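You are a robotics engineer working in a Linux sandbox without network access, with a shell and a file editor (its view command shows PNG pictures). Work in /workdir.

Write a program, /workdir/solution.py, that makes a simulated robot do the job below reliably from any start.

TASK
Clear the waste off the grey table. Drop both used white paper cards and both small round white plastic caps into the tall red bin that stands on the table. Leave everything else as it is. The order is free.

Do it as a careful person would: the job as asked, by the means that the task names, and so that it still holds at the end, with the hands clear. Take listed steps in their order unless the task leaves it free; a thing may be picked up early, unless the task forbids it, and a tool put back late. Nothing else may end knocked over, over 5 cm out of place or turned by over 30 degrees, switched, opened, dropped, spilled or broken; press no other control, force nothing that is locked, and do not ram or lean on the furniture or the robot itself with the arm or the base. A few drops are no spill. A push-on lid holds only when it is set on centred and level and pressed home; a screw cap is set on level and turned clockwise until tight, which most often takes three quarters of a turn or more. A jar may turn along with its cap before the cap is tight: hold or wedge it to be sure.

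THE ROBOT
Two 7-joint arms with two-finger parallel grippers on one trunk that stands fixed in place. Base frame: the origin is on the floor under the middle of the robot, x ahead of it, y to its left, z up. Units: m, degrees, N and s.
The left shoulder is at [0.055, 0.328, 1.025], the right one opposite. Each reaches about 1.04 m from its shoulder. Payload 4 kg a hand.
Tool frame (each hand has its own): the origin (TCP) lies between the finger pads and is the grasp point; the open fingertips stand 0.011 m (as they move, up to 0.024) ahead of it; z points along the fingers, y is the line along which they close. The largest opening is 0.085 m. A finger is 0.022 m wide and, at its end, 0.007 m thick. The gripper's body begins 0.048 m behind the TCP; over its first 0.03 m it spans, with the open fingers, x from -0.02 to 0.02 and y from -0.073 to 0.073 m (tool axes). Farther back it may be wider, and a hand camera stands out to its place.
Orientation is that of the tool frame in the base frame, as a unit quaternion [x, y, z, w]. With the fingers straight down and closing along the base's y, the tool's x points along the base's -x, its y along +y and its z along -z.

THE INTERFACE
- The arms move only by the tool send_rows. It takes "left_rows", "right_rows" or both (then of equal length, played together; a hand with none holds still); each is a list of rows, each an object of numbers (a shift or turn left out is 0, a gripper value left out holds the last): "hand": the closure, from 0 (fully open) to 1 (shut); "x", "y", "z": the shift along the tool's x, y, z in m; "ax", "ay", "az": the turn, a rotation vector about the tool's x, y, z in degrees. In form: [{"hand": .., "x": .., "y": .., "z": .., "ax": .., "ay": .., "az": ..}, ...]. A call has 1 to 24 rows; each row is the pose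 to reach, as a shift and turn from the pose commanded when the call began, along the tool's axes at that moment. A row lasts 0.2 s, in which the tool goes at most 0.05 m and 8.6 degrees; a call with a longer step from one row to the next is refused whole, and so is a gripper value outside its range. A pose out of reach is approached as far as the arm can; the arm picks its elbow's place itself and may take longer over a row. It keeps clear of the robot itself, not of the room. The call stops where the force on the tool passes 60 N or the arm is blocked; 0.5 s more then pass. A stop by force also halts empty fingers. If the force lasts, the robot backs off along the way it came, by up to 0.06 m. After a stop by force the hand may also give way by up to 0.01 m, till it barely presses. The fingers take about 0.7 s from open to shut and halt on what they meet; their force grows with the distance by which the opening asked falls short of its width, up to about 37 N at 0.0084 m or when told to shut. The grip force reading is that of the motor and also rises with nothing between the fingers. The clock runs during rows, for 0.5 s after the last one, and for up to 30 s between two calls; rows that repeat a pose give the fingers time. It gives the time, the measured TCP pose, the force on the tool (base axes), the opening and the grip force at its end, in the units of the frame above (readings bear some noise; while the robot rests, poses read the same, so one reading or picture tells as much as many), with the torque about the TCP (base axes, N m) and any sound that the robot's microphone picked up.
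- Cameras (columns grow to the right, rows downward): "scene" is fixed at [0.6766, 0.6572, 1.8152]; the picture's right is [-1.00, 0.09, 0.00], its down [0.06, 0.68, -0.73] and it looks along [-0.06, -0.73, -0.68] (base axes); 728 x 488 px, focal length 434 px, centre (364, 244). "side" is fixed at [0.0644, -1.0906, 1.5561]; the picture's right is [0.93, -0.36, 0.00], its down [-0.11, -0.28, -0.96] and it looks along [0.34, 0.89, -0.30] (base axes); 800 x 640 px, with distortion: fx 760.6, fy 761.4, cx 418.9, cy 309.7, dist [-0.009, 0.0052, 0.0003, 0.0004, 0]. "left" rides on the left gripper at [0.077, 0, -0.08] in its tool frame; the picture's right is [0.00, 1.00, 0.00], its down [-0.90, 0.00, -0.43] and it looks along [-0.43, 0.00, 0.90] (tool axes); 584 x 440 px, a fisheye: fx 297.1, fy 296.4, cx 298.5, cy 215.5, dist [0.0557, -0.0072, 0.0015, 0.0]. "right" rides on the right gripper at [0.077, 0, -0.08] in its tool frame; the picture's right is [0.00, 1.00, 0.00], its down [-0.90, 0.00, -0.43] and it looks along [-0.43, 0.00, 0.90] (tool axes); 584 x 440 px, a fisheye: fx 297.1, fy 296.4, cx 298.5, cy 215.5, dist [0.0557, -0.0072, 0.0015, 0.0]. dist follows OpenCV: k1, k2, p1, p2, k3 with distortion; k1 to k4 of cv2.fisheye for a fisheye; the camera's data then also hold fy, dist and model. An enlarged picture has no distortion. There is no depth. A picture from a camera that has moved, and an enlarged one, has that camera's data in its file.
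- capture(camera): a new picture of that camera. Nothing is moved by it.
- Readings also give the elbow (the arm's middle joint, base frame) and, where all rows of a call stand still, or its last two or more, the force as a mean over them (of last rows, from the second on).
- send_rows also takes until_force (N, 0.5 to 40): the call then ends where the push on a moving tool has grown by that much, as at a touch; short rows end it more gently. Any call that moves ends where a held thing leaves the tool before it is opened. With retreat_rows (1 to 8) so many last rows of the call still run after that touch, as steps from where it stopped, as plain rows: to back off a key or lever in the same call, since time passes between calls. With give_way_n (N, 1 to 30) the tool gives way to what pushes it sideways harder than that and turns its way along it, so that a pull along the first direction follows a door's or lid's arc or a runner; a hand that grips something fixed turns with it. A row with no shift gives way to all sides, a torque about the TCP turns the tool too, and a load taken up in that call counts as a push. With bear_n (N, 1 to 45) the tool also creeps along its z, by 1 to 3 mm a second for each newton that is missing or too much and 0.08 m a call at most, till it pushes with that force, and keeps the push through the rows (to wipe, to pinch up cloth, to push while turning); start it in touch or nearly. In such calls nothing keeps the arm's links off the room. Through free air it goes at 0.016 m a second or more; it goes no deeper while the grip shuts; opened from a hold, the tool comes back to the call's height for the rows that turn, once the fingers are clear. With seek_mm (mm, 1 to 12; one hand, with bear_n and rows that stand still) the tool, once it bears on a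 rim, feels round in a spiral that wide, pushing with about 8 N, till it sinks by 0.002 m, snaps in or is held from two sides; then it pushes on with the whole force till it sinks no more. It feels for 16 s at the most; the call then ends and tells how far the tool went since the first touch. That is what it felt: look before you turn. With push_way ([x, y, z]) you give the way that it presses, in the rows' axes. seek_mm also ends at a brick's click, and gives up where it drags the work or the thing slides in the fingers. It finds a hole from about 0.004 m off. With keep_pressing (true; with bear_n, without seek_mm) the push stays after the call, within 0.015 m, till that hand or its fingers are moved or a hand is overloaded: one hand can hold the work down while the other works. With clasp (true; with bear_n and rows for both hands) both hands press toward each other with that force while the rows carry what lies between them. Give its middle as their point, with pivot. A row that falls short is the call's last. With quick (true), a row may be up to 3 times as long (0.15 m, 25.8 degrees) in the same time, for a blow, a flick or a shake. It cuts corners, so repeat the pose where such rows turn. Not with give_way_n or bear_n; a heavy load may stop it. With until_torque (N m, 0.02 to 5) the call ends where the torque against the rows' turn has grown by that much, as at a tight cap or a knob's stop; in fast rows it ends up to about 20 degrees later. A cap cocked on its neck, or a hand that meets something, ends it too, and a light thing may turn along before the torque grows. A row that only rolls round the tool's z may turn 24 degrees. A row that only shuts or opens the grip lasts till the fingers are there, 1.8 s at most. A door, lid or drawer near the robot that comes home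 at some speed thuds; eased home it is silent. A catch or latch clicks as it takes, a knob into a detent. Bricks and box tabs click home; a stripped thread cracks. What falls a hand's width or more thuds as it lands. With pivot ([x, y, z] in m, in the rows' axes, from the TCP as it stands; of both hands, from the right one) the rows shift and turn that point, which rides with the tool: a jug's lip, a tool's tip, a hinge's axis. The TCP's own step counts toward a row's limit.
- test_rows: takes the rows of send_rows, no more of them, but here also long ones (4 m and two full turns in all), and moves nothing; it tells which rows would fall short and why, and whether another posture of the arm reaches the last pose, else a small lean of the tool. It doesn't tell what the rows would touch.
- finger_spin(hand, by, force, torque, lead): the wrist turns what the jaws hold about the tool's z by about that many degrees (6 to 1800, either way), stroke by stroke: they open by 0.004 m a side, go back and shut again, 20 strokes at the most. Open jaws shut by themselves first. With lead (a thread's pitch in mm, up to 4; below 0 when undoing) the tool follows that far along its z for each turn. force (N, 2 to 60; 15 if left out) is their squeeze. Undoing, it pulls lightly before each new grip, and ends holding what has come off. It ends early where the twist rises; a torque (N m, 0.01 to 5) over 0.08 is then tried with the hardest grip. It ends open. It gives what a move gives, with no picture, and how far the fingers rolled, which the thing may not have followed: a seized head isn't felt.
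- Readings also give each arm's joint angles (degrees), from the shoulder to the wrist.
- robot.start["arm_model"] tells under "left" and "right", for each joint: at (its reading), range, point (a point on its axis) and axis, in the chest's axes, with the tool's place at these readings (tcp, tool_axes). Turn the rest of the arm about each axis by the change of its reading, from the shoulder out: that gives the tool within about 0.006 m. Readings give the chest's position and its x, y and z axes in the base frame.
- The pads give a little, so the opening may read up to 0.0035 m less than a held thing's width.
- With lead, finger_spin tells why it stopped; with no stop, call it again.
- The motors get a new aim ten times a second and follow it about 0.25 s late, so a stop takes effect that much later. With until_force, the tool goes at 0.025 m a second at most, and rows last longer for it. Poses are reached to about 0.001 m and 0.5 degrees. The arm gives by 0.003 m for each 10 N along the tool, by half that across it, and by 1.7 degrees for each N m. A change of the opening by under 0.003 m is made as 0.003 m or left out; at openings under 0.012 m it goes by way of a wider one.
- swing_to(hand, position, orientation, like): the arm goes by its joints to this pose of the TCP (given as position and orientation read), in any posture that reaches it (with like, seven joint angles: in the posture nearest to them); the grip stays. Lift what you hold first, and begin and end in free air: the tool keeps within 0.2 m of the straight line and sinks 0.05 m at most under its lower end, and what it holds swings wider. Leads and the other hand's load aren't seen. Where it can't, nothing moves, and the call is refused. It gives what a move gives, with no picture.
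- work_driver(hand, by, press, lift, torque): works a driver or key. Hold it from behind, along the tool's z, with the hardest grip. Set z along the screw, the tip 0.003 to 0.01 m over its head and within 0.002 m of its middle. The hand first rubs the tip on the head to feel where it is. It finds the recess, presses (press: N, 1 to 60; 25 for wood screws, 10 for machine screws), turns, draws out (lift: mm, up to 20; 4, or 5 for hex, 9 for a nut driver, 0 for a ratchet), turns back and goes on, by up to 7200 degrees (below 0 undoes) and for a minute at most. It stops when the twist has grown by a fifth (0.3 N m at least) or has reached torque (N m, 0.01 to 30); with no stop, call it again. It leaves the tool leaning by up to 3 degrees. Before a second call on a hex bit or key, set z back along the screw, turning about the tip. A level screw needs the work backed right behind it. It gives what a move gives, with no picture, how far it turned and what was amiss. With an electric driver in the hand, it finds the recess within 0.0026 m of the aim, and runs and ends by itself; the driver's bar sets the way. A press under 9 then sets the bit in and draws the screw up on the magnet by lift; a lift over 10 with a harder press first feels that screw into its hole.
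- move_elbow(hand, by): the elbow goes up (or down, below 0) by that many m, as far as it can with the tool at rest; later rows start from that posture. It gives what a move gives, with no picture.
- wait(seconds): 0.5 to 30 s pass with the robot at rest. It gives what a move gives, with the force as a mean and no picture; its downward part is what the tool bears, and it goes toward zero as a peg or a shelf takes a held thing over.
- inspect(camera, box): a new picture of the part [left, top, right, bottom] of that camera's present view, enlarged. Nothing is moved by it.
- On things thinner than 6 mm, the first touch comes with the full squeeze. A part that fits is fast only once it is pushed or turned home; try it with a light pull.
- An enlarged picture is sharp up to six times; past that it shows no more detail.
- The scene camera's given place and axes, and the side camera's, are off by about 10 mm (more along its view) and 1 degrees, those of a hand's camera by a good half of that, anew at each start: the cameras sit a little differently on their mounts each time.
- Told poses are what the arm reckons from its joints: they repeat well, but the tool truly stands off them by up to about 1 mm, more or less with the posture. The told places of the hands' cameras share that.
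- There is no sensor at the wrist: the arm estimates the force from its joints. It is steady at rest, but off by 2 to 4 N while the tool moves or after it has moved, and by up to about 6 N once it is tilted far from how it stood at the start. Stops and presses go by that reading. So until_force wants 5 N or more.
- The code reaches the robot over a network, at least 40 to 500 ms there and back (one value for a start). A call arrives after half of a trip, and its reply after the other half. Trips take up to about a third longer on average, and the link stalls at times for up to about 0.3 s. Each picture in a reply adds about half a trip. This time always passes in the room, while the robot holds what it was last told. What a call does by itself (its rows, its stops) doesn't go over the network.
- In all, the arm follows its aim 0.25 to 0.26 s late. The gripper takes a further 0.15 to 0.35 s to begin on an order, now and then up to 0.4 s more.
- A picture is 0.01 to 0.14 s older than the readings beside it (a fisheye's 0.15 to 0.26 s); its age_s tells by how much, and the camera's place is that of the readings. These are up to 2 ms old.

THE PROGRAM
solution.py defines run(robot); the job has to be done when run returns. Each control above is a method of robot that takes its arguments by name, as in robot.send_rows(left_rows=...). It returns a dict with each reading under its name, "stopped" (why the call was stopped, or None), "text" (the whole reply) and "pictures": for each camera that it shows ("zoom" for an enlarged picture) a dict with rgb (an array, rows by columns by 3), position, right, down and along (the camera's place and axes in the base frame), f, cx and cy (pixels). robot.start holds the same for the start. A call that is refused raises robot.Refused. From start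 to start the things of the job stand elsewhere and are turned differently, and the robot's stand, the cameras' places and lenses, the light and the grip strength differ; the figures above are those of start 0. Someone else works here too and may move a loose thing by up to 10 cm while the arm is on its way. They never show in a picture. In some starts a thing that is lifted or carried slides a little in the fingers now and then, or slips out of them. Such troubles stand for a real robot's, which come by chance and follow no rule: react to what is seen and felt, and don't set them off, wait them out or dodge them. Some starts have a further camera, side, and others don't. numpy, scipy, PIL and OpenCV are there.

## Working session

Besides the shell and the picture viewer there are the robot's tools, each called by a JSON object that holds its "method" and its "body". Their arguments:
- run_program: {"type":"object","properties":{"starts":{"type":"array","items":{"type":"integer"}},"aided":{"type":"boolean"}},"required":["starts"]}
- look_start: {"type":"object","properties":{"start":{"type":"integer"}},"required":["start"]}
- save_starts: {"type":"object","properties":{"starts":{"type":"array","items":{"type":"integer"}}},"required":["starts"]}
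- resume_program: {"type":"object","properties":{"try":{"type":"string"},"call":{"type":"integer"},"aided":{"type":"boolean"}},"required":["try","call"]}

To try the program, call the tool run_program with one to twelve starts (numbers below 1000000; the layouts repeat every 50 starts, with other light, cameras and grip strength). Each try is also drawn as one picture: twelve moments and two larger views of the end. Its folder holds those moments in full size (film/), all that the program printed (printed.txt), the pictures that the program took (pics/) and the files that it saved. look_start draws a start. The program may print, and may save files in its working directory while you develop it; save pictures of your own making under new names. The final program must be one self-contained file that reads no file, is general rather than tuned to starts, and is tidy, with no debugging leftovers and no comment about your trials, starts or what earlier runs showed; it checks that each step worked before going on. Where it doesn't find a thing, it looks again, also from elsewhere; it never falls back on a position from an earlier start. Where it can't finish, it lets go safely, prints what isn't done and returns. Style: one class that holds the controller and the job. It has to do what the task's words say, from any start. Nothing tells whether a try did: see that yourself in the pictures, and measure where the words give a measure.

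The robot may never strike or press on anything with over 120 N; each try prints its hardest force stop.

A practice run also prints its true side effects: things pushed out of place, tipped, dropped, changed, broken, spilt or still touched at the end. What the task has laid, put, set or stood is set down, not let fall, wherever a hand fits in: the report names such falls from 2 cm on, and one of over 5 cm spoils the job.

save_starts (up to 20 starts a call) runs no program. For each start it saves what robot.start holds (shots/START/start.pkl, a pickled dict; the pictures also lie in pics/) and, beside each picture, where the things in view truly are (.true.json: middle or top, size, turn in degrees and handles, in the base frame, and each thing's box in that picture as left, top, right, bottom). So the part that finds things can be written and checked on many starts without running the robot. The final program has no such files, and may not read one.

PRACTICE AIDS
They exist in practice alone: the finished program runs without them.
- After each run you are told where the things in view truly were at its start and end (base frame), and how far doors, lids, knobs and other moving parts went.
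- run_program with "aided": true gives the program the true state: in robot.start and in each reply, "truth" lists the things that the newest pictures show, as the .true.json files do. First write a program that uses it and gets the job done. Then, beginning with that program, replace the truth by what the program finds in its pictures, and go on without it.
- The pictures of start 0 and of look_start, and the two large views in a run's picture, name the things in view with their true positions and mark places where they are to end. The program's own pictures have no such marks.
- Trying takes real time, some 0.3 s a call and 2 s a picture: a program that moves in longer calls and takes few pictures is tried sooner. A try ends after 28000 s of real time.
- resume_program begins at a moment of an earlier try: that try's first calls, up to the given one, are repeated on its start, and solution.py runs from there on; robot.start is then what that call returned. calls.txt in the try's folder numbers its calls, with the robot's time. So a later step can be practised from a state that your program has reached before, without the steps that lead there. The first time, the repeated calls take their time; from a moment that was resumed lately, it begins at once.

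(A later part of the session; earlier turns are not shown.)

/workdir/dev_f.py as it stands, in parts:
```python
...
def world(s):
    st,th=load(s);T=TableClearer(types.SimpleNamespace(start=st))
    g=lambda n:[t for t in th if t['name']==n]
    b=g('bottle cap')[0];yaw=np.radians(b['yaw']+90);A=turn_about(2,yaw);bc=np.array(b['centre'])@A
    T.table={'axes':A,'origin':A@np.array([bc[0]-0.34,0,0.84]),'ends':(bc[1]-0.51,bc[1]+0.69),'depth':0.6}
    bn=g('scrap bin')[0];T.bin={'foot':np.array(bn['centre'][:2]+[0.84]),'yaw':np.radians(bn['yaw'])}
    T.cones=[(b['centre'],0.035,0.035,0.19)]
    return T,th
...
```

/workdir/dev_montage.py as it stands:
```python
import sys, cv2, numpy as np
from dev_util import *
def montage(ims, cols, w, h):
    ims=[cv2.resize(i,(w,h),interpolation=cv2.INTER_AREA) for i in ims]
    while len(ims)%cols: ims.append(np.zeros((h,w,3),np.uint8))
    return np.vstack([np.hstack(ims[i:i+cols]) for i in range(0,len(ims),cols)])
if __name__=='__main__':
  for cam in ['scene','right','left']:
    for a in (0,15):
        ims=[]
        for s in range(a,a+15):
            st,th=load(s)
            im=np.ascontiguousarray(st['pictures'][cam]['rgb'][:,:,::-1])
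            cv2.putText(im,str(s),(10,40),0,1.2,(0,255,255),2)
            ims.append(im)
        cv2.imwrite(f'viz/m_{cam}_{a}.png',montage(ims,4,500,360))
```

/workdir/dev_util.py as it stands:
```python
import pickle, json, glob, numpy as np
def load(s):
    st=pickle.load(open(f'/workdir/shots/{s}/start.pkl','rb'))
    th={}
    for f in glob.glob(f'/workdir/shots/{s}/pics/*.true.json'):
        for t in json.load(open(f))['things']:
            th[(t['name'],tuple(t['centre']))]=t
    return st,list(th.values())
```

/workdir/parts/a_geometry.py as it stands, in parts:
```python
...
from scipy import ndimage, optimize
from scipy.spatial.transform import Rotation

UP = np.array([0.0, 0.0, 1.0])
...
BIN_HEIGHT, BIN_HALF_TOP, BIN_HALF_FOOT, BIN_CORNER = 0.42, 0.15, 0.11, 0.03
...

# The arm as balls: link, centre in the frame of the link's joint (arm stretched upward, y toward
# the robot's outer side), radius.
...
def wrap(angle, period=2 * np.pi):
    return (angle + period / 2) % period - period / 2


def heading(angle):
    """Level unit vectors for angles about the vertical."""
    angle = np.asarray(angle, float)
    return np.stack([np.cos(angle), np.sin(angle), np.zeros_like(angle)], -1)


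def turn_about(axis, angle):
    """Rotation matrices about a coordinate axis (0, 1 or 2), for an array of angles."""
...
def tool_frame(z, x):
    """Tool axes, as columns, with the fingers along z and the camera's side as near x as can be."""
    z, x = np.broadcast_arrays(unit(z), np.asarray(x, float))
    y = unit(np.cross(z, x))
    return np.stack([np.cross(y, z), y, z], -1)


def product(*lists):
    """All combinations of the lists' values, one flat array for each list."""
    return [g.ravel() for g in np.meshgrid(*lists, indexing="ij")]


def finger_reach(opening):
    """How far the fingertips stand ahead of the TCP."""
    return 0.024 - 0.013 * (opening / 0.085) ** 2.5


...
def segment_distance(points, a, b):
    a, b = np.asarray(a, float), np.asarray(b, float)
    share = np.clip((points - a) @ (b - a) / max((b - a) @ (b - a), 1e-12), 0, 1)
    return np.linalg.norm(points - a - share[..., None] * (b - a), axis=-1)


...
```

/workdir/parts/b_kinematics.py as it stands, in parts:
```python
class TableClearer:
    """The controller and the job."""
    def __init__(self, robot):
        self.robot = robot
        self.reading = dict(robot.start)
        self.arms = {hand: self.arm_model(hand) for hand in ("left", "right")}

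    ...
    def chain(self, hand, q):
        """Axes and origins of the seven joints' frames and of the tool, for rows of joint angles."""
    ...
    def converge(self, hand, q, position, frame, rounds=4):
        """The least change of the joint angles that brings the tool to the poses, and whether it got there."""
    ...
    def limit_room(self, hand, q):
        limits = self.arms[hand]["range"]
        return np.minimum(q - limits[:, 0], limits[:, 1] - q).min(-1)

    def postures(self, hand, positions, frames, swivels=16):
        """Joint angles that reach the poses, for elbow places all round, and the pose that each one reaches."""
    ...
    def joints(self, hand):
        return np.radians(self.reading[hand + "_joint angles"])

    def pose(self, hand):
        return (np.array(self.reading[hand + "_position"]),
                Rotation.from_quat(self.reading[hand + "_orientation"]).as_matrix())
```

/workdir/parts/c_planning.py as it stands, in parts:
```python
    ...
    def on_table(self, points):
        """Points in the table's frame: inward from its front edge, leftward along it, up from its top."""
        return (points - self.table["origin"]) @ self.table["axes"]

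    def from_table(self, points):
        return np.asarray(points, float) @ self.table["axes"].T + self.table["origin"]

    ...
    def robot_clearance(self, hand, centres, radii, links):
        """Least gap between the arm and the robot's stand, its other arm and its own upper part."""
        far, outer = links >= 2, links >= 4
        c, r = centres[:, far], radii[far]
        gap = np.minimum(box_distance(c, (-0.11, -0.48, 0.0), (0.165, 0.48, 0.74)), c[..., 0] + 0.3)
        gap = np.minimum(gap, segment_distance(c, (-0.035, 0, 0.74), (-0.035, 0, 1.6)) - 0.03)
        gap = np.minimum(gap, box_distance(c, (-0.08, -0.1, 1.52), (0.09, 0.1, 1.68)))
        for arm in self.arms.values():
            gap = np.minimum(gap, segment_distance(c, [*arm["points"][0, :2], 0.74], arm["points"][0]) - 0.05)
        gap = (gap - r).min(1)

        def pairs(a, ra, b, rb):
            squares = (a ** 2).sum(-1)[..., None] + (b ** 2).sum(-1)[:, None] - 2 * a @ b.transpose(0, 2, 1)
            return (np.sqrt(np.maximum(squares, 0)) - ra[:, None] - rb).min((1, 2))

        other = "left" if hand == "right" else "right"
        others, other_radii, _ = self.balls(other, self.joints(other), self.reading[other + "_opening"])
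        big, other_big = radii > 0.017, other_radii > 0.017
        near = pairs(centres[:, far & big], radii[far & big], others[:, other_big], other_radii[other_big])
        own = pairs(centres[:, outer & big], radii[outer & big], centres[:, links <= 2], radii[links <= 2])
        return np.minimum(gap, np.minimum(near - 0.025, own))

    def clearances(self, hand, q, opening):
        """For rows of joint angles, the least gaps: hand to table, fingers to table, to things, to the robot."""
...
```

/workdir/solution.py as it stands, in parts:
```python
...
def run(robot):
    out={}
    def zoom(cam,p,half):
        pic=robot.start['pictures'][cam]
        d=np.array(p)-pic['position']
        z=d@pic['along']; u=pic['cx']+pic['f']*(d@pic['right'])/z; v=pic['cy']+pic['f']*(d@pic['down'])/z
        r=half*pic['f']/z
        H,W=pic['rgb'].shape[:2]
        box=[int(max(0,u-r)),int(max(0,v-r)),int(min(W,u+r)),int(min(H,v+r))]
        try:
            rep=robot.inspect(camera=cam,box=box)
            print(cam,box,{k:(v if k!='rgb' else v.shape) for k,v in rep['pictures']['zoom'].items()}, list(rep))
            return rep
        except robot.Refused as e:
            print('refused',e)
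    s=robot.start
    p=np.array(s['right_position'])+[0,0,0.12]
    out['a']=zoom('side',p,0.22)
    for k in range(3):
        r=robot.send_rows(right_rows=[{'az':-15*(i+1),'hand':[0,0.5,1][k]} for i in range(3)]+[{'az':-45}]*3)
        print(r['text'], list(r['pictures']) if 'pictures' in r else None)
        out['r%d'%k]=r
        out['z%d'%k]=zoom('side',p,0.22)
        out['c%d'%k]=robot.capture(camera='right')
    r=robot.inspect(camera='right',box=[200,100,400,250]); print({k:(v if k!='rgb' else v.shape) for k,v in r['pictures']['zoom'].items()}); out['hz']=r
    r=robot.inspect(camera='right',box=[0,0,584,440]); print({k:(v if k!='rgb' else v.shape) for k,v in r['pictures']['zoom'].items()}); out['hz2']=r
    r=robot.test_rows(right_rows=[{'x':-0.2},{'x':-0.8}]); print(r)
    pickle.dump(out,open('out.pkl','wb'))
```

```bash
cd /workdir
cat > parts/d_motion.py <<'E'

    # ------------------------------------------------------------------ planning

    def rank(self, hand, positions, frames, opening, need, cost, swivels=12):
        """Ways to follow the candidate tool paths (candidate, pose), best first, as (cost, candidate, joints).

        The joints are those at the path's first pose; the search starts at its last, the tightest.
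        """
        q, index = self.postures(hand, positions[:, -1], frames[:, -1], swivels)
        least, room = np.full((len(q), 4), 1.0), np.full(len(q), np.pi)
        for step in range(positions.shape[1] - 1, -1, -1):
            if not len(q):
                return []
            moved, there = self.converge(hand, q, positions[index, step], frames[index, step], 3)
            there &= np.abs(moved - q).max(1) < 0.6
            least = np.minimum(least, self.clearances(hand, moved, opening))
            room = np.minimum(room, np.minimum(self.limit_room(hand, moved), moved[:, 3] - 0.25))
            keep = there & (least >= need).all(1) & (room > 0.07)
            q, index, least, room = moved[keep], index[keep], least[keep], room[keep]
        total = (cost[index] + 60 * np.maximum(0.035 - least[:, 2], 0) + 20 * np.maximum(0.05 - least[:, 3], 0)
                 + 30 * np.maximum(0.025 - least[:, 0], 0) + 3 * np.maximum(0.3 - room, 0)
                 + 0.12 * np.linalg.norm((q - self.joints(hand)) * JOINT_WEIGHTS, axis=1))
        return [(total[i], index[i], q[i]) for i in np.argsort(total)]

    def route(self, hand, goal, opening, risk=None):
        """Joint waypoints from the present posture to the goal that keep clear of everything, or None."""
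        ends = np.array([self.joints(hand), goal])
        at_ends = self.clearances(hand, ends, opening) - 0.003

        def clear(q):
            away = np.linalg.norm((q[:, None] - ends) * JOINT_WEIGHTS, axis=2)
            need = np.minimum(TRAVEL_GAPS, (at_ends + 0.04 * np.maximum(away - 0.1, 0)[..., None]).min(1))
            return (self.clearances(hand, q, opening) >= need).all(1)

        def edge_cost(a, b):
            length = np.linalg.norm((a - b) * JOINT_WEIGHTS)
            q = np.linspace(a, b, int(length / 0.025) + 3)
            if not clear(q[::6]).all() or not clear(q).all():
                return np.inf
            return 0.15 + length * (1 + (risk(q).mean() if risk else 0))

        if edge_cost(*ends) < 0.2 + 1.2 * np.linalg.norm((ends[0] - ends[1]) * JOINT_WEIGHTS):
            return [goal]
        limits = self.arms[hand]["range"]
        for count, spread in ((150, 0.5), (300, 0.9), (500, 1.4)):
            share = np.clip(self.random.uniform(-0.25, 1.25, (count * 12, 1)), 0, 1)
            q = ends[0] + share * (ends[1] - ends[0])
            q += self.random.normal(size=q.shape) * self.random.uniform(0.1, spread, share.shape)
            q = np.clip(q, limits[:, 0] + 0.1, limits[:, 1] - 0.1)
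            q = q[clear(q)]
            danger = risk(q) if risk else np.zeros(len(q))
            pick = np.argsort(danger + self.random.uniform(0, 1, len(q)))[:count]
            nodes, danger = np.vstack([ends, q[pick]]), np.concatenate([[0, 0], danger[pick]])
            length = np.linalg.norm((nodes[:, None] - nodes) * JOINT_WEIGHTS, axis=2)
            costs = 0.15 + length * (1 + 0.25 * (danger[:, None] + danger))
            checked = np.zeros(costs.shape, bool)
            for _ in range(count):
                reach, before = csgraph.dijkstra(costs, indices=0, return_predecessors=True)
                if not np.isfinite(reach[1]):
                    break
                path = [1]
                while path[0]:
                    path.insert(0, before[path[0]])
                fresh = [(a, b) for a, b in zip(path, path[1:]) if not checked[a, b]]
                if not fresh:
                    return list(nodes[path[1:]])
                for a, b in fresh:
                    costs[a, b] = costs[b, a] = edge_cost(nodes[a], nodes[b])
                    checked[a, b] = checked[b, a] = True
        return None

    # ------------------------------------------------------------------ moving

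    def call(self, control, **arguments):
        reply = getattr(self.robot, control)(**arguments)
        self.reading.update(reply)
        return reply

    def swing(self, hand, goal):
        """Moves along the straight joint-space line, in pieces short enough for the robot to take as they are."""
        start = self.joints(hand)
        tcp = self.chain(hand, np.linspace(start, goal, 21))[1][:, 7]
        bows = segment_distance(tcp, tcp[0], tcp[-1]).max() > 0.08
        if bows or tcp[:, 2].min() < min(tcp[0, 2], tcp[-1, 2]) - 0.025 or np.abs(goal - start).max() > 1.6:
            return self.swing(hand, (start + goal) / 2) and self.swing(hand, goal)
        axes, origins = self.chain(hand, goal)
        try:
            reply = self.call("swing_to", hand=hand, position=origins[0, 7].tolist(), like=np.degrees(goal).tolist(),
                              orientation=Rotation.from_matrix(axes[0, 7]).as_quat().tolist())
        except self.robot.Refused:
            return False
        return not reply["stopped"] and np.abs(self.joints(hand) - goal).max() < 0.2

    def travel(self, hand, goal, risk=None):
        path = self.route(hand, goal, self.reading[hand + "_opening"], risk)
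        return path is not None and all(self.swing(hand, q) for q in path)

    def glide(self, hand, position, frame=None, speed=0.1, settle=1, **options):
        """Moves the tool in a straight line; gives the reason of a stop, or None."""
        here, axes = self.pose(hand)
        shift = (np.asarray(position) - here) @ axes
        turn = np.zeros(3) if frame is None else Rotation.from_matrix(axes.T @ frame).as_rotvec(degrees=True)
        count = int(min(max(np.linalg.norm(shift) / (0.2 * speed), np.linalg.norm(turn) / 6), 23 - settle)) + 1
        shares = list(np.arange(1, count + 1) / count) + [1.0] * settle
        rows = [dict(zip(("x", "y", "z", "ax", "ay", "az"), map(float, s * np.append(shift, turn)))) for s in shares]
        return self.call("send_rows", **{hand + "_rows": rows}, **options)["stopped"]

    def set_opening(self, hand, opening):
        rows = [{"hand": float(np.clip(1 - opening / 0.085, 0, 1))}] * 2
        return self.call("send_rows", **{hand + "_rows": rows})[hand + "_opening"]
E
python3 - <<'E'
s=open('/workdir/parts/a_geometry.py').read()
s=s.replace("from scipy.spatial.transform","from scipy.sparse import csgraph\nfrom scipy.spatial.transform")
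s=s.replace("# The arm as balls","""# Gaps kept while travelling: hand to table, fingers to table, arm to things, arm to robot.
TRAVEL_GAPS = np.array([0.04, 0.035, 0.04, 0.025])
JOINT_WEIGHTS = np.array([1.0, 1.0, 0.8, 0.8, 0.5, 0.5, 0.25])

# The arm as balls""")
open('/workdir/parts/a_geometry.py','w').write(s)
s=open('/workdir/parts/b_kinematics.py').read()
s=s.replace("        self.arms = {","        self.random = np.random.default_rng(0)\n        self.arms = {")
open('/workdir/parts/b_kinematics.py','w').write(s)
E
cat > dev_wrap.py <<'E'

# ---- development wrapper: logs calls, keeps pictures
import pickle as _pk, time as _time
class _Log:
    def __init__(s,robot):
        s.r=robot; s.start=robot.start; s.Refused=robot.Refused; s.calls=[]
    def __getattr__(s,name):
        def f(**kw):
            try: rep=getattr(s.r,name)(**kw)
            except s.Refused as e:
                print('  [%s] REFUSED %s'%(name,str(e)[:300])); s.calls.append((name,kw,'refused:'+str(e))); raise
            s.calls.append((name,kw,rep))
            h=kw.get('hand') or ('left' if 'left_rows' in kw else 'right')
            if h+'_position' in rep and VERBOSE or rep.get('stopped'):
                ex=''
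                if name=='swing_to': ex=' dq=%.1f'%np.abs(np.array(kw['like'])-rep[h+'_joint angles']).max()
                known=('time','left','right','chest','stopped','text','pictures','truth')
                print('  [%d %s %s] t=%.1f p=%s F=%s op=%.4f g=%.0f q=%s%s stop=%s %s'%(len(s.calls),name,h[0],rep['time'],rep[h+'_position'],rep[h+'_contact_force'],rep[h+'_opening'],rep[h+'_grip_force'],np.round(rep[h+'_joint angles']).astype(int).tolist(),ex,rep['stopped'],{k:v for k,v in rep.items() if not k.startswith(known)} or ''))
            return rep
        return f
    def save(s): _pk.dump((s.start,s.calls),open('calls.pkl','wb'))
VERBOSE=True
E
cat > exp1.py <<'E'
def true_world(T,th):
    g=lambda n:[t for t in th if t['name']==n]
    b=g('bottle cap')[0];yaw=np.radians(b['yaw']+90);A=turn_about(2,yaw);bc=np.array(b['centre'])@A
    T.table={'axes':A,'origin':A@np.array([bc[0]-0.34,0,0.84]),'ends':(bc[1]-0.51,bc[1]+0.69),'depth':0.6}
    bn=g('scrap bin')[0];T.bin={'foot':np.array(bn['centre'][:2]+[0.84]),'yaw':np.radians(bn['yaw'])}
    T.cones=[(b['centre'],0.035,0.035,0.19)]+[(t['centre'],0.05,0.06,0.145) for t in g('measuring jug')]+[(t['centre'],0.035,0.02,0.08) for t in g('rubber stamp')]
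def run(robot):
    robot=_Log(robot)
    try: exp(robot)
    finally: robot.save()
def exp(robot):
    T=TableClearer(robot); th=robot.start['truth']; true_world(T,th); h='right'
    def cards():
        r=T.call('capture',camera='right'); r2=T.call('capture',camera='scene')
        c={tuple(t['centre']):t for t in r['truth']+r2['truth'] if t['name']=='route card'}
        print([(t['centre'],t['yaw'],t['tilt'],t['size']) for t in c.values()]); return list(c.values())
    def go(ranked):
        for c,i,q in ranked[:6]:
            t=_time.time()
            if T.travel(h,q): print('went',c,i,_time.time()-t); return i
        raise RuntimeError('no way')
    card=min([t for t in th if t['name']=='route card'],key=lambda t:T.on_table(np.array(t['centre']))[1])
    c=np.array(card['centre']); c[2]=0.8415; yaw=np.radians(card['yaw']); A=T.table['axes']; ty=np.arctan2(A[1,0],A[0,0])
    beta=wrap(yaw-ty,np.pi); turn=-beta; v=max(T.on_table(c)[1],-0.05)
    goal=T.from_table([0.018,v,0.0015]); op=0.04
    T.set_opening(h,op)
    tilt,side=product(np.radians([0,10,20]),(1,-1))
    P=[];F=[]
    for tl,sd in zip(tilt,side):
        ps=[];fs=[]
        for s in np.linspace(0,1,5):
            long=heading(ty+beta+s*turn); z=-UP*np.cos(tl)+long*np.sin(tl)
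            f=tool_frame(z,long*sd); p=c+s*(goal-c)+0.01*long-z*finger_reach(op)+UP*0.011*np.sin(tl)
            if s==0: ps.append(p+0.06*UP);fs.append(f)
            ps.append(p);fs.append(f)
        P.append(ps);F.append(fs)
    P=np.array(P);F=np.array(F)
    i=go(T.rank(h,P,F,op,np.array([0.005,-0.005,0.012,0.02]),tilt*2))
    print('tilt',tilt[i],'expected touch',P[i,1]); cards()
    T.glide(h,P[i,1]+0.008*UP,F[i,1]); print(T.glide(h,P[i,1]-0.008*UP,speed=0.01,until_force=5))
    print(T.reading['text'])
    p=T.pose(h)[0]; g=P[i,-1].copy(); g[2]=p[2]
    T.glide(h,g,F[i,-1],speed=0.04,bear_n=6,push_way=(-UP@F[i,1]).tolist()); print(T.reading['text']); cards()
    T.glide(h,T.pose(h)[0]+0.07*UP); cs=cards()
    card=min(cs,key=lambda t:np.linalg.norm(np.array(t['centre'])-goal)); v=T.on_table(np.array(card['centre']))[1]
    phi,side=product(np.radians(np.arange(-60,61,10)),(1,-1))
    z=heading(phi)@A.T; F=tool_frame(z,np.cross(UP,z)*side[:,None])
    P=np.array([T.from_table([-0.008-0.011*abs(np.sin(a)),v+0.012*np.sin(a),0.003]) for a in phi])-0.024*z
    out=-A[:,0]
    P=np.stack([P+0.035*out+0.07*UP,P+0.035*out,P],1);F=np.repeat(F[:,None],3,1)
    T.set_opening(h,0.035)
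    i=go(T.rank(h,P,F,0.035,np.array([0.008,0.003,0.015,0.02]),np.abs(phi)*0.3,24)); print('phi',np.degrees(phi[i]),side[i]); cards()
    T.glide(h,P[i,1],F[i,1]); cards(); T.glide(h,P[i,2],F[i,2],speed=0.05); cards()
    T.set_opening(h,0); cards()
    T.glide(h,P[i,2]+0.1*UP); cards()
    az,pitch,roll=product(np.radians([-20,0,20]),np.radians([10,25,40]),np.radians([0,90,180,270]))
    b=T.bin['foot']+UP*(BIN_HEIGHT+0.04); d=b-T.arms[h]['points'][1]
    z=heading(np.arctan2(d[1],d[0])+az)*np.cos(pitch)[:,None]-UP*np.sin(pitch)[:,None]
    F=tool_frame(z,UP)@turn_about(2,roll); P=b-0.05*z
    T.cones.append((T.bin['foot'],0.1,0.1,0.1))
    rk=T.rank(h,P[:,None],F[:,None],0.0,np.array([0.02,0.02,0.015,0.02]),-pitch)
    old=TRAVEL_GAPS.copy(); TRAVEL_GAPS[2]=0.13
    i=go(rk); print(np.degrees([az[i],pitch[i],roll[i]])); cards()
    T.set_opening(h,0.085); T.call('wait',seconds=1); print(T.reading['text'][-300:]); cards()
E
cat parts/a_geometry.py parts/b_kinematics.py parts/c_planning.py parts/d_motion.py dev_wrap.py exp1.py > solution.py
```

```text
(no output)
```

{"method": "run_program", "body": {"starts": [3], "aided": true}}

```text
start 3: the program ran to its end; ended at 60 s after 39 calls; force stops 0; side effects: none; picture: runs/004_start3/film.png
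truly, at the start (base frame, m): blanking cap middle [0.519, -0.248, 0.85], turned -54.0 degrees; scrap bin middle [0.799, -0.044, 1.05], turned 82.0 degrees; blanking cap middle [0.62, -0.266, 0.85], turned -22.0 degrees; route card middle [0.53, 0.1, 0.841], turned -90.0 degrees; route card middle [0.53, -0.06, 0.841], turned -86.0 degrees; measuring jug middle [0.6, -0.43, 0.912], turned 20.0 degrees; rubber stamp middle [0.56, 0.27, 0.879], turned -90.0 degrees; bottle cap middle [0.77, -0.3, 1.023], turned -90.0 degrees; ink pad middle [0.71, 0.25, 0.848], turned -180.0 degrees
truly, at the end (base frame, m): blanking cap middle [0.519, -0.248, 0.85], turned -54.0 degrees; scrap bin middle [0.799, -0.044, 1.05], turned 82.0 degrees; blanking cap middle [0.62, -0.266, 0.85], turned -22.0 degrees; route card middle [0.53, 0.1, 0.841], turned -90.0 degrees; route card middle [0.496, -0.096, 0.841], turned -33.0 degrees; rubber stamp middle [0.56, 0.27, 0.879], turned -90.0 degrees; bottle cap middle [0.77, -0.3, 1.023], turned -90.0 degrees; ink pad middle [0.71, 0.25, 0.848], turned -180.0 degrees
] F=[-1.6, 1.2, 1.8] op=0.0353 g=0 q=[32, 37, -32, 100, 36, 92, -60] dq=1.1 stop=None 
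  [17 swing_to r] t=34.1 p=[0.3619, -0.0888, 0.9128] F=[-2.6, -2.3, 3.6] op=0.0353 g=0 q=[80, 63, -2, 104, 60, 99, -80] dq=0.4 stop=None 
went 0.7255217098185699 4 8.099041223526001
phi -40.0 1
[([0.53, 0.1, 0.841], -90.0, 0, [0.127, 0.076, 0.002]), ([0.495, -0.097, 0.841], -31.0, 0, [0.127, 0.076, 0.002])]
  [20 send_rows r] t=37.1 p=[0.3607, -0.0897, 0.8428] F=[-2.9, -1.6, 6.5] op=0.0353 g=0 q=[80, 72, -2, 100, 60, 96, -84] stop=None 
[([0.53, 0.1, 0.841], -90.0, 0, [0.127, 0.076, 0.002]), ([0.495, -0.097, 0.841], -31.0, 0, [0.127, 0.076, 0.002])]
  [23 send_rows r] t=40.1 p=[0.3964, -0.0894, 0.8435] F=[-3.3, -1.0, 6.3] op=0.0353 g=0 q=[77, 72, 0, 99, 63, 94, -82] stop=None 
[([0.53, 0.1, 0.841], -90.0, 0, [0.127, 0.076, 0.002]), ([0.495, -0.097, 0.841], -31.0, 0, [0.127, 0.076, 0.002])]
  [26 send_rows r] t=43.1 p=[0.3963, -0.0893, 0.8435] F=[-3.3, -1.2, 6.4] op=0.0000 g=21 q=[77, 72, 0, 98, 63, 94, -82] stop=None 
[([0.53, 0.1, 0.841], -90.0, 0, [0.127, 0.076, 0.002]), ([0.496, -0.096, 0.841], -33.0, 0, [0.127, 0.076, 0.002])]
  [29 send_rows r] t=46.3 p=[0.3973, -0.0891, 0.9433] F=[-2.7, -0.9, 4.8] op=0.0000 g=21 q=[77, 59, 0, 104, 64, 97, -75] stop=None 
[([0.53, 0.1, 0.841], -90.0, 0, [0.127, 0.076, 0.002]), ([0.496, -0.096, 0.841], -33.0, 0, [0.127, 0.076, 0.002])]
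  [32 swing_to r] t=51.0 p=[0.538, 0.0092, 1.362] F=[0.3, -0.9, 4.0] op=0.0000 g=21 q=[56, 11, -5, 70, 61, 68, -52] dq=1.4 stop=None 
  [33 swing_to r] t=53.1 p=[0.7539, -0.0455, 1.321] F=[-1.6, -2.7, 4.0] op=0.0000 g=21 q=[34, 26, 1, 55, 41, 46, -46] dq=1.0 stop=None 
went -0.28306373154394016 4 4.556790351867676
[-20.  25.   0.]
[([0.53, 0.1, 0.841], -90.0, 0, [0.127, 0.076, 0.002]), ([0.496, -0.096, 0.841], -33.0, 0, [0.127, 0.076, 0.002])]
  [36 send_rows r] t=56.5 p=[0.7537, -0.0455, 1.3209] F=[-1.8, -2.6, 3.9] op=0.0851 g=0 q=[34, 26, 1, 55, 41, 46, -46] stop=None 
  [37 wait r] t=58.4 p=[0.7537, -0.0455, 1.3209] F=[-1.7, -2.7, 3.9] op=0.0851 g=0 q=[34, 26, 1, 55, 41, 46, -46] stop=None 
-1.69, -2.64, 3.84]
right_torque: [0.18, 0.31, 0.35]
right_opening: 0.0851
right_grip_force: 0.1
right_joint angles: [34.2, 26.3, 1.0, 54.7, 41.2, 45.8, -46.2]
right_elbow: [0.2171, -0.23, 1.4022]
chest position: [-0.0, -0.0001, 1.0248]
chest axes: [[1.0, 0.0, 0.0], [0.0, 1.0, 0.0], [0.0, 0.0, 1.0]]
[([0.53, 0.1, 0.841], -90.0, 0, [0.127, 0.076, 0.002]), ([0.496, -0.096, 0.841], -33.0, 0, [0.127, 0.076, 0.002])]
```

```bash
cd /workdir; grep -E "^  \[|^\[|went|tilt|^None|force:" runs/004_start3/printed.txt | head -26 | cut -c1-220; python3 -c "
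from dev_montage import *
st,calls=pickle.load(open('runs/004_start3/calls.pkl','rb'))
ims=[]
for i,(n,kw,r) in enumerate(calls):
    if n=='capture' and kw['camera']=='right':
        im=np.ascontiguousarray(r['pictures']['right']['rgb'][:,:,::-1]); cv2.putText(im,str(i+1),(10,40),0,1.2,(0,255,255),2); ims.append(im)
cv2.imwrite('viz/a.png',montage(ims,4,480,360))
"
```

```text
  [1 send_rows r] t=1.7 p=[0.3738, -0.3353, 1.1294] F=[0.0, 0.0, 0.0] op=0.0403 g=0 q=[-110, -22, -76, 90, -22, 95, -148] stop=None 
  [2 swing_to r] t=6.3 p=[0.5305, -0.0703, 0.9231] F=[-0.5, -0.4, 1.5] op=0.0403 g=0 q=[-121, -52, -111, 76, -48, 82, -79] dq=2.8 stop=None 
went 0.10444101112945994 0 2.2008450031280518
tilt 0.0 expected touch [ 0.53069756 -0.06997564  0.8635251 ]
[([0.53, 0.1, 0.841], -90.0, 0, [0.127, 0.076, 0.002]), ([0.53, -0.06, 0.841], -86.0, 0, [0.127, 0.076, 0.002])]
  [5 send_rows r] t=9.1 p=[0.5308, -0.0696, 0.8721] F=[-0.8, 1.2, 1.3] op=0.0403 g=0 q=[-121, -56, -113, 80, -51, 77, -76] stop=None 
  [6 send_rows r] t=11.4 p=[0.5311, -0.0696, 0.8643] F=[-1.7, 1.2, 2.4] op=0.0403 g=1 q=[-121, -56, -113, 80, -52, 77, -76] stop=stopped in row 7 (right hand): the force on the tool changed by as much as was asked; the c
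left_contact_force: [0.3, 0.2, 0.1]
left_grip_force: 0.0
right_contact_force: [-1.7, 1.2, 2.4]
right_grip_force: 1.0
  [7 send_rows r] t=15.5 p=[0.4594, -0.0499, 0.8623] F=[-0.2, 0.4, 5.1] op=0.0416 g=1 q=[-116, -45, -126, 93, -41, 63, 1] stop=None 
left_contact_force: [0.6, 0.1, 0.0]
left_grip_force: 0.1
right_contact_force: [-0.2, 0.4, 5.1]
right_grip_force: 0.7
[([0.53, 0.1, 0.841], -90.0, 0, [0.127, 0.076, 0.002]), ([0.497, -0.096, 0.841], -31.0, 0, [0.127, 0.076, 0.002]), ([0.496, -0.096, 0.841], -31.0, 0, [0.127, 0.076, 0.002])]
  [10 send_rows r] t=18.4 p=[0.4577, -0.0499, 0.9298] F=[-1.6, 0.2, 0.3] op=0.0403 g=0 q=[-114, -40, -122, 88, -36, 71, -3] stop=None 
[([0.53, 0.1, 0.841], -90.0, 0, [0.127, 0.076, 0.002]), ([0.495, -0.097, 0.841], -31.0, 0, [0.127, 0.076, 0.002])]
  [13 send_rows r] t=21.2 p=[0.4576, -0.0499, 0.9296] F=[-1.6, 0.1, 0.4] op=0.0353 g=0 q=[-114, -40, -122, 88, -36, 71, -3] stop=None 
  [14 swing_to r] t=24.5 p=[0.3354, -0.081, 1.1107] F=[-0.4, 1.0, 0.8] op=0.0353 g=0 q=[-65, -16, -90, 92, -13, 79, -20] dq=2.3 stop=None 
  [15 swing_to r] t=27.8 p=[0.3234, -0.1636, 1.0717] F=[-1.4, 0.5, 0.4] op=0.0353 g=0 q=[-15, 10, -59, 96, 11, 85, -40] dq=3.4 stop=None 
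  [16 swing_to r] t=30.9 p=[0.3409, -0.181, 0.9385] F=[-1.6, 1.2, 1.8] op=0.0353 g=0 q=[32, 37, -32, 100, 36, 92, -60] dq=1.1 stop=None 
  [17 swing_to r] t=34.1 p=[0.3619, -0.0888, 0.9128] F=[-2.6, -2.3, 3.6] op=0.0353 g=0 q=[80, 63, -2, 104, 60, 99, -80] dq=0.4 stop=None 
went 0.7255217098185699 4 8.099041223526001
[([0.53, 0.1, 0.841], -90.0, 0, [0.127, 0.076, 0.002]), ([0.495, -0.097, 0.841], -31.0, 0, [0.127, 0.076, 0.002])]
```

View /workdir/viz/a.png

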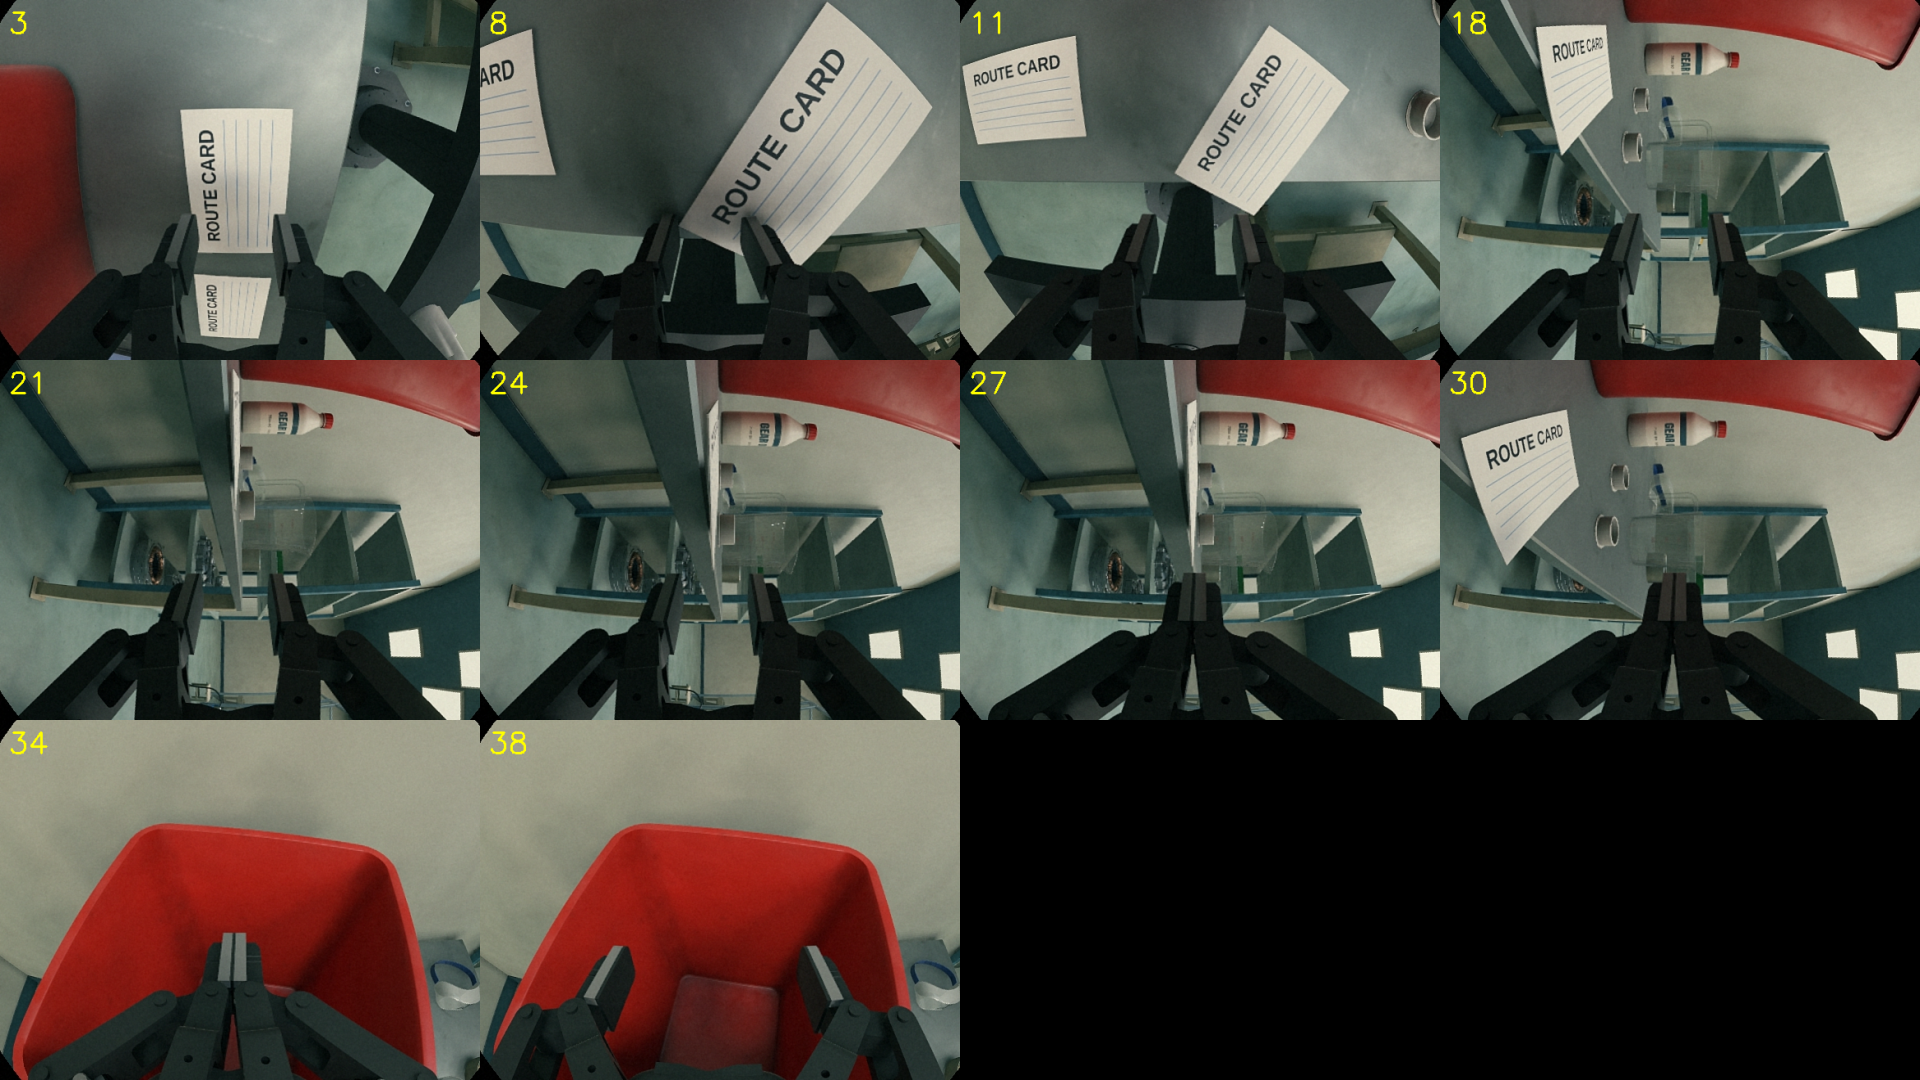

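```bash
cd /workdir; python3 - <<'E'
s=open('exp1.py').read()
head=s[:s.index("    card=min([t for")]
body='''
    global VERBOSE; VERBOSE=False
    def card():
        r=T.call('capture',camera='right')
        c=[t for t in r['truth'] if t['name']=='route card']
        t=min(c,key=lambda t:np.linalg.norm(np.array(t['centre'])-T.pose(h)[0])); return np.array(t['centre']),t['yaw']
    c=np.array([0.53,-0.06,0.841]); yaw=-86
    F=tool_frame(-UP,heading(np.radians(yaw-45)))
    go(T.rank(h,(c+0.08*UP)[None,None],F[None,None],0.04,np.array([0.005,-0.005,0.012,0.02]),np.zeros(1)))
    def drag(shift,turn,n,force):
        p,R=T.pose(h); sh=np.array(shift)@R; tv=(UP*turn)@R
        rows=[dict(zip(("x","y","z","ax","ay","az"),map(float,s*np.append(sh,tv)))) for s in [0]*4+list(np.arange(1,n+1)/n)+[1]]
        c0,y0=card()
        r=T.call('send_rows',right_rows=rows,bear_n=force); c1,y1=card()
        print('   cmd',shift,turn,'hand',(T.pose(h)[0]-p).round(4),'z',T.pose(h)[0][2],'card',(c1-c0).round(3),wrap(y1-y0,360),'F',r['right_contact_force'],r['stopped'])
    for op,along,force in [(0.04,0,6),(0.04,0,12),(0.0,0,8),(0.075,1,8),(0.075,1,16)]:
        c,yaw=card(); T.set_opening(h,op); print('op',op,'along',along,'force',force,'card',c,yaw)
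        F=tool_frame(-UP,heading(np.radians(yaw-90*along)))
        T.glide(h,c+UP*(finger_reach(op)+0.03),F); T.glide(h,c+UP*(finger_reach(op)+0.005),F); T.glide(h,c+UP*(finger_reach(op)-0.008),speed=0.01,until_force=5)
        print('   touch z',T.pose(h)[0][2]-0.8415,T.reading['right_contact_force'])
        drag([-0.04,0,0],0,8,force); drag([0,0,0],25,8,force); drag([0.04,0,0],-25,8,force)
        T.glide(h,T.pose(h)[0]+0.03*UP)
'''
open('exp2.py','w').write(head+body)
E
cat parts/a_geometry.py parts/b_kinematics.py parts/c_planning.py parts/d_motion.py dev_wrap.py exp2.py > solution.py
```

```text
(no output)
```

{"method": "run_program", "body": {"starts": [3], "aided": true}}

```text
start 3: the program ran to its end; ended at 122 s after 76 calls; force stops 0; side effects: none; picture: runs/005_start3/film.png
truly, at the start (base frame, m): blanking cap middle [0.519, -0.248, 0.85], turned -54.0 degrees; scrap bin middle [0.799, -0.044, 1.05], turned 82.0 degrees; blanking cap middle [0.62, -0.266, 0.85], turned -22.0 degrees; route card middle [0.53, 0.1, 0.841], turned -90.0 degrees; route card middle [0.53, -0.06, 0.841], turned -86.0 degrees; measuring jug middle [0.6, -0.43, 0.912], turned 20.0 degrees; rubber stamp middle [0.56, 0.27, 0.879], turned -90.0 degrees; bottle cap middle [0.77, -0.3, 1.023], turned -90.0 degrees; ink pad middle [0.71, 0.25, 0.848], turned -180.0 degrees
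truly, at the end (base frame, m): blanking cap middle [0.519, -0.248, 0.85], turned -54.0 degrees; scrap bin middle [0.799, -0.044, 1.05], turned 82.0 degrees; blanking cap middle [0.62, -0.266, 0.85], turned -22.0 degrees; route card middle [0.53, 0.1, 0.841], turned -90.0 degrees; route card middle [0.54, -0.059, 0.841], turned -139.0 degrees; rubber stamp middle [0.56, 0.27, 0.879], turned -90.0 degrees; gear oil bottle middle [0.77, -0.3, 0.934], turned -90.0 degrees; bottle cap middle [0.77, -0.3, 1.023], turned -90.0 degrees; ink pad middle [0.71, 0.25, 0.848], turned -180.0 degrees; measuring jug middle [0.6, -0.43, 0.912], turned 20.0 degrees
long 0 force 8 card [ 0.539 -0.063  0.841] -125.0
  [36 send_rows r] t=56.2 p=[0.5391, -0.0633, 0.8662] F=[-1.4, 1.2, 0.8] op=0.0000 g=19 q=[-119, -63, -102, 78, -61, 85, -111] stop=stopped in row 5 (right hand): the force on the tool changed by as much as was asked; the commanded pose now lies on the row's line, as far along as the tool got 
   touch z 0.024699999999999944 [-1.4, 1.2, 0.8]
   cmd [-0.04, 0, 0] 0 hand [-0.0379 -0.0001 -0.0004] z 0.8658 card [-0.037  0.     0.   ] 0.0 F [0.8, 0.8, 7.5] None
   cmd [0, 0, 0] 25 hand [-0.0016  0.0006  0.    ] z 0.8658 card [ 0.001 -0.001  0.   ] 0.0 F [-1.4, 0.2, 7.4] None
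   cmd [0.04, 0, 0] -25 hand [0.0392 0.0003 0.0001] z 0.8659 card [0.035 0.001 0.   ] -13.0 F [-3.7, 0.0, 8.2] None
op 0.075 along 1 force 8 card [ 0.538 -0.063  0.841] -138.0
  [51 send_rows r] t=83.6 p=[0.5375, -0.0637, 0.857] F=[-1.8, 1.3, 2.0] op=0.0752 g=0 q=[-119, -80, -77, 80, -82, 105, -175] stop=stopped in row 18 (right hand): the force on the tool changed by as much as was asked; the commanded pose now lies on the row's line, as far along as the tool got 
   touch z 0.015499999999999958 [-1.8, 1.3, 2.0]
   cmd [-0.04, 0, 0] 0 hand [-0.0379 -0.0014 -0.0009] z 0.8561 card [-0.035  0.001  0.   ] 0.0 F [0.9, 0.7, 7.0] None
   cmd [0, 0, 0] 25 hand [-0.0014  0.0003  0.    ] z 0.8561 card [-0.003  0.001  0.   ] 24.0 F [-1.2, 0.7, 8.0] None
   cmd [0.04, 0, 0] -25 hand [0.0395 0.0011 0.    ] z 0.8561 card [ 0.04  -0.001  0.   ] -25.0 F [-1.7, 0.4, 8.7] None
op 0.075 along 1 force 16 card [ 0.54  -0.062  0.841] -139.0
  [66 send_rows r] t=106.6 p=[0.5392, -0.0634, 0.857] F=[-1.9, -0.6, 2.2] op=0.0752 g=0 q=[-120, -84, -70, 79, -88, 111, -176] stop=stopped in row 16 (right hand): the force on the tool changed by as much as was asked; the commanded pose now lies on the row's line, as far along as the tool got 
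   touch z 0.015499999999999958 [-1.9, -0.6, 2.2]
   cmd [-0.04, 0, 0] 0 hand [-0.0378 -0.0001 -0.0017] z 0.8553 card [-0.038  0.001  0.   ] 0.0 F [2.5, 0.7, 17.1] None
   cmd [0, 0, 0] 25 hand [-0.0015  0.0001 -0.0003] z 0.855 card [-0.002  0.     0.   ] 24.0 F [-2.3, 0.0, 17.4] None
   cmd [0.04, 0, 0] -25 hand [0.0382 0.0008 0.0002] z 0.8552 card [0.04  0.001 0.   ] -24.0 F [-5.4, 0.4, 16.2] None
  [76 send_rows r] t=121.4 p=[0.5371, -0.0624, 0.8747] F=[-1.9, -0.2, -0.3] op=0.0749 g=0 q=[-119, -81, -72, 79, -85, 109, -175] stop=stopped in row 3 (right hand): the held thing left the tool; the commanded pose is now the measured one
```

```bash
cd /workdir; cut -c1-200 runs/005_start3/printed.txt | head -32
```

```text
went 0.09842179131832146 0 1.5219645500183105
op 0.04 along 0 force 6 card [ 0.53  -0.06   0.841] -86.0
  [6 send_rows r] t=11.3 p=[0.5301, -0.0601, 0.8647] F=[-2.6, 1.5, 2.3] op=0.0395 g=0 q=[-120, -58, -112, 80, -53, 78, -76] stop=stopped in row 5 (right hand): the force on the tool changed by as much
   touch z 0.0232 [-2.6, 1.5, 2.3]
   cmd [-0.04, 0, 0] 0 hand [-0.0386 -0.0001 -0.0005] z 0.8642 card [-0.029  0.     0.   ] 0.0 F [-0.1, -0.3, 6.6] None
   cmd [0, 0, 0] 25 hand [-0.001   0.0007  0.0004] z 0.8646 card [0.001 0.001 0.   ] 5.0 F [-2.0, 1.3, 6.2] None
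   cmd [0.04, 0, 0] -25 hand [ 0.0397 -0.0001  0.    ] z 0.8646 card [ 0.036 -0.004  0.   ] -23.0 F [-2.7, 1.5, 6.3] None
op 0.04 along 0 force 12 card [ 0.537 -0.063  0.841] -104.0
  [21 send_rows r] t=33.4 p=[0.5375, -0.0629, 0.8648] F=[-1.4, 0.2, 0.4] op=0.0395 g=1 q=[-120, -61, -107, 79, -58, 81, -92] stop=stopped in row 5 (right hand): the force on the tool changed by as muc
   touch z 0.023299999999999987 [-1.4, 0.2, 0.4]
   cmd [-0.04, 0, 0] 0 hand [-0.0372 -0.0006 -0.001 ] z 0.8638 card [-0.034 -0.001  0.   ] 0.0 F [1.9, 0.2, 11.4] None
   cmd [0, 0, 0] 25 hand [-0.0014  0.0006  0.0003] z 0.8641 card [-0.001  0.001  0.   ] 2.0 F [-1.7, 0.8, 11.5] None
   cmd [0.04, 0, 0] -25 hand [0.0382 0.0005 0.    ] z 0.8641 card [0.037 0.    0.   ] -23.0 F [-3.8, 1.3, 12.0] None
op 0.0 along 0 force 8 card [ 0.539 -0.063  0.841] -125.0
  [36 send_rows r] t=56.2 p=[0.5391, -0.0633, 0.8662] F=[-1.4, 1.2, 0.8] op=0.0000 g=19 q=[-119, -63, -102, 78, -61, 85, -111] stop=stopped in row 5 (right hand): the force on the tool changed by as m
   touch z 0.024699999999999944 [-1.4, 1.2, 0.8]
   cmd [-0.04, 0, 0] 0 hand [-0.0379 -0.0001 -0.0004] z 0.8658 card [-0.037  0.     0.   ] 0.0 F [0.8, 0.8, 7.5] None
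   cmd [0, 0, 0] 25 hand [-0.0016  0.0006  0.    ] z 0.8658 card [ 0.001 -0.001  0.   ] 0.0 F [-1.4, 0.2, 7.4] None
   cmd [0.04, 0, 0] -25 hand [0.0392 0.0003 0.0001] z 0.8659 card [0.035 0.001 0.   ] -13.0 F [-3.7, 0.0, 8.2] None
op 0.075 along 1 force 8 card [ 0.538 -0.063  0.841] -138.0
  [51 send_rows r] t=83.6 p=[0.5375, -0.0637, 0.857] F=[-1.8, 1.3, 2.0] op=0.0752 g=0 q=[-119, -80, -77, 80, -82, 105, -175] stop=stopped in row 18 (right hand): the force on the tool changed by as mu
   touch z 0.015499999999999958 [-1.8, 1.3, 2.0]
   cmd [-0.04, 0, 0] 0 hand [-0.0379 -0.0014 -0.0009] z 0.8561 card [-0.035  0.001  0.   ] 0.0 F [0.9, 0.7, 7.0] None
   cmd [0, 0, 0] 25 hand [-0.0014  0.0003  0.    ] z 0.8561 card [-0.003  0.001  0.   ] 24.0 F [-1.2, 0.7, 8.0] None
   cmd [0.04, 0, 0] -25 hand [0.0395 0.0011 0.    ] z 0.8561 card [ 0.04  -0.001  0.   ] -25.0 F [-1.7, 0.4, 8.7] None
op 0.075 along 1 force 16 card [ 0.54  -0.062  0.841] -139.0
  [66 send_rows r] t=106.6 p=[0.5392, -0.0634, 0.857] F=[-1.9, -0.6, 2.2] op=0.0752 g=0 q=[-120, -84, -70, 79, -88, 111, -176] stop=stopped in row 16 (right hand): the force on the tool changed by as 
   touch z 0.015499999999999958 [-1.9, -0.6, 2.2]
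   cmd [-0.04, 0, 0] 0 hand [-0.0378 -0.0001 -0.0017] z 0.8553 card [-0.038  0.001  0.   ] 0.0 F [2.5, 0.7, 17.1] None
   cmd [0, 0, 0] 25 hand [-0.0015  0.0001 -0.0003] z 0.855 card [-0.002  0.     0.   ] 24.0 F [-2.3, 0.0, 17.4] None
   cmd [0.04, 0, 0] -25 hand [0.0382 0.0008 0.0002] z 0.8552 card [0.04  0.001 0.   ] -24.0 F [-5.4, 0.4, 16.2] None
  [76 send_rows r] t=121.4 p=[0.5371, -0.0624, 0.8747] F=[-1.9, -0.2, -0.3] op=0.0749 g=0 q=[-119, -81, -72, 79, -85, 109, -175] stop=stopped in row 3 (right hand): the held thing left the tool; the c
```

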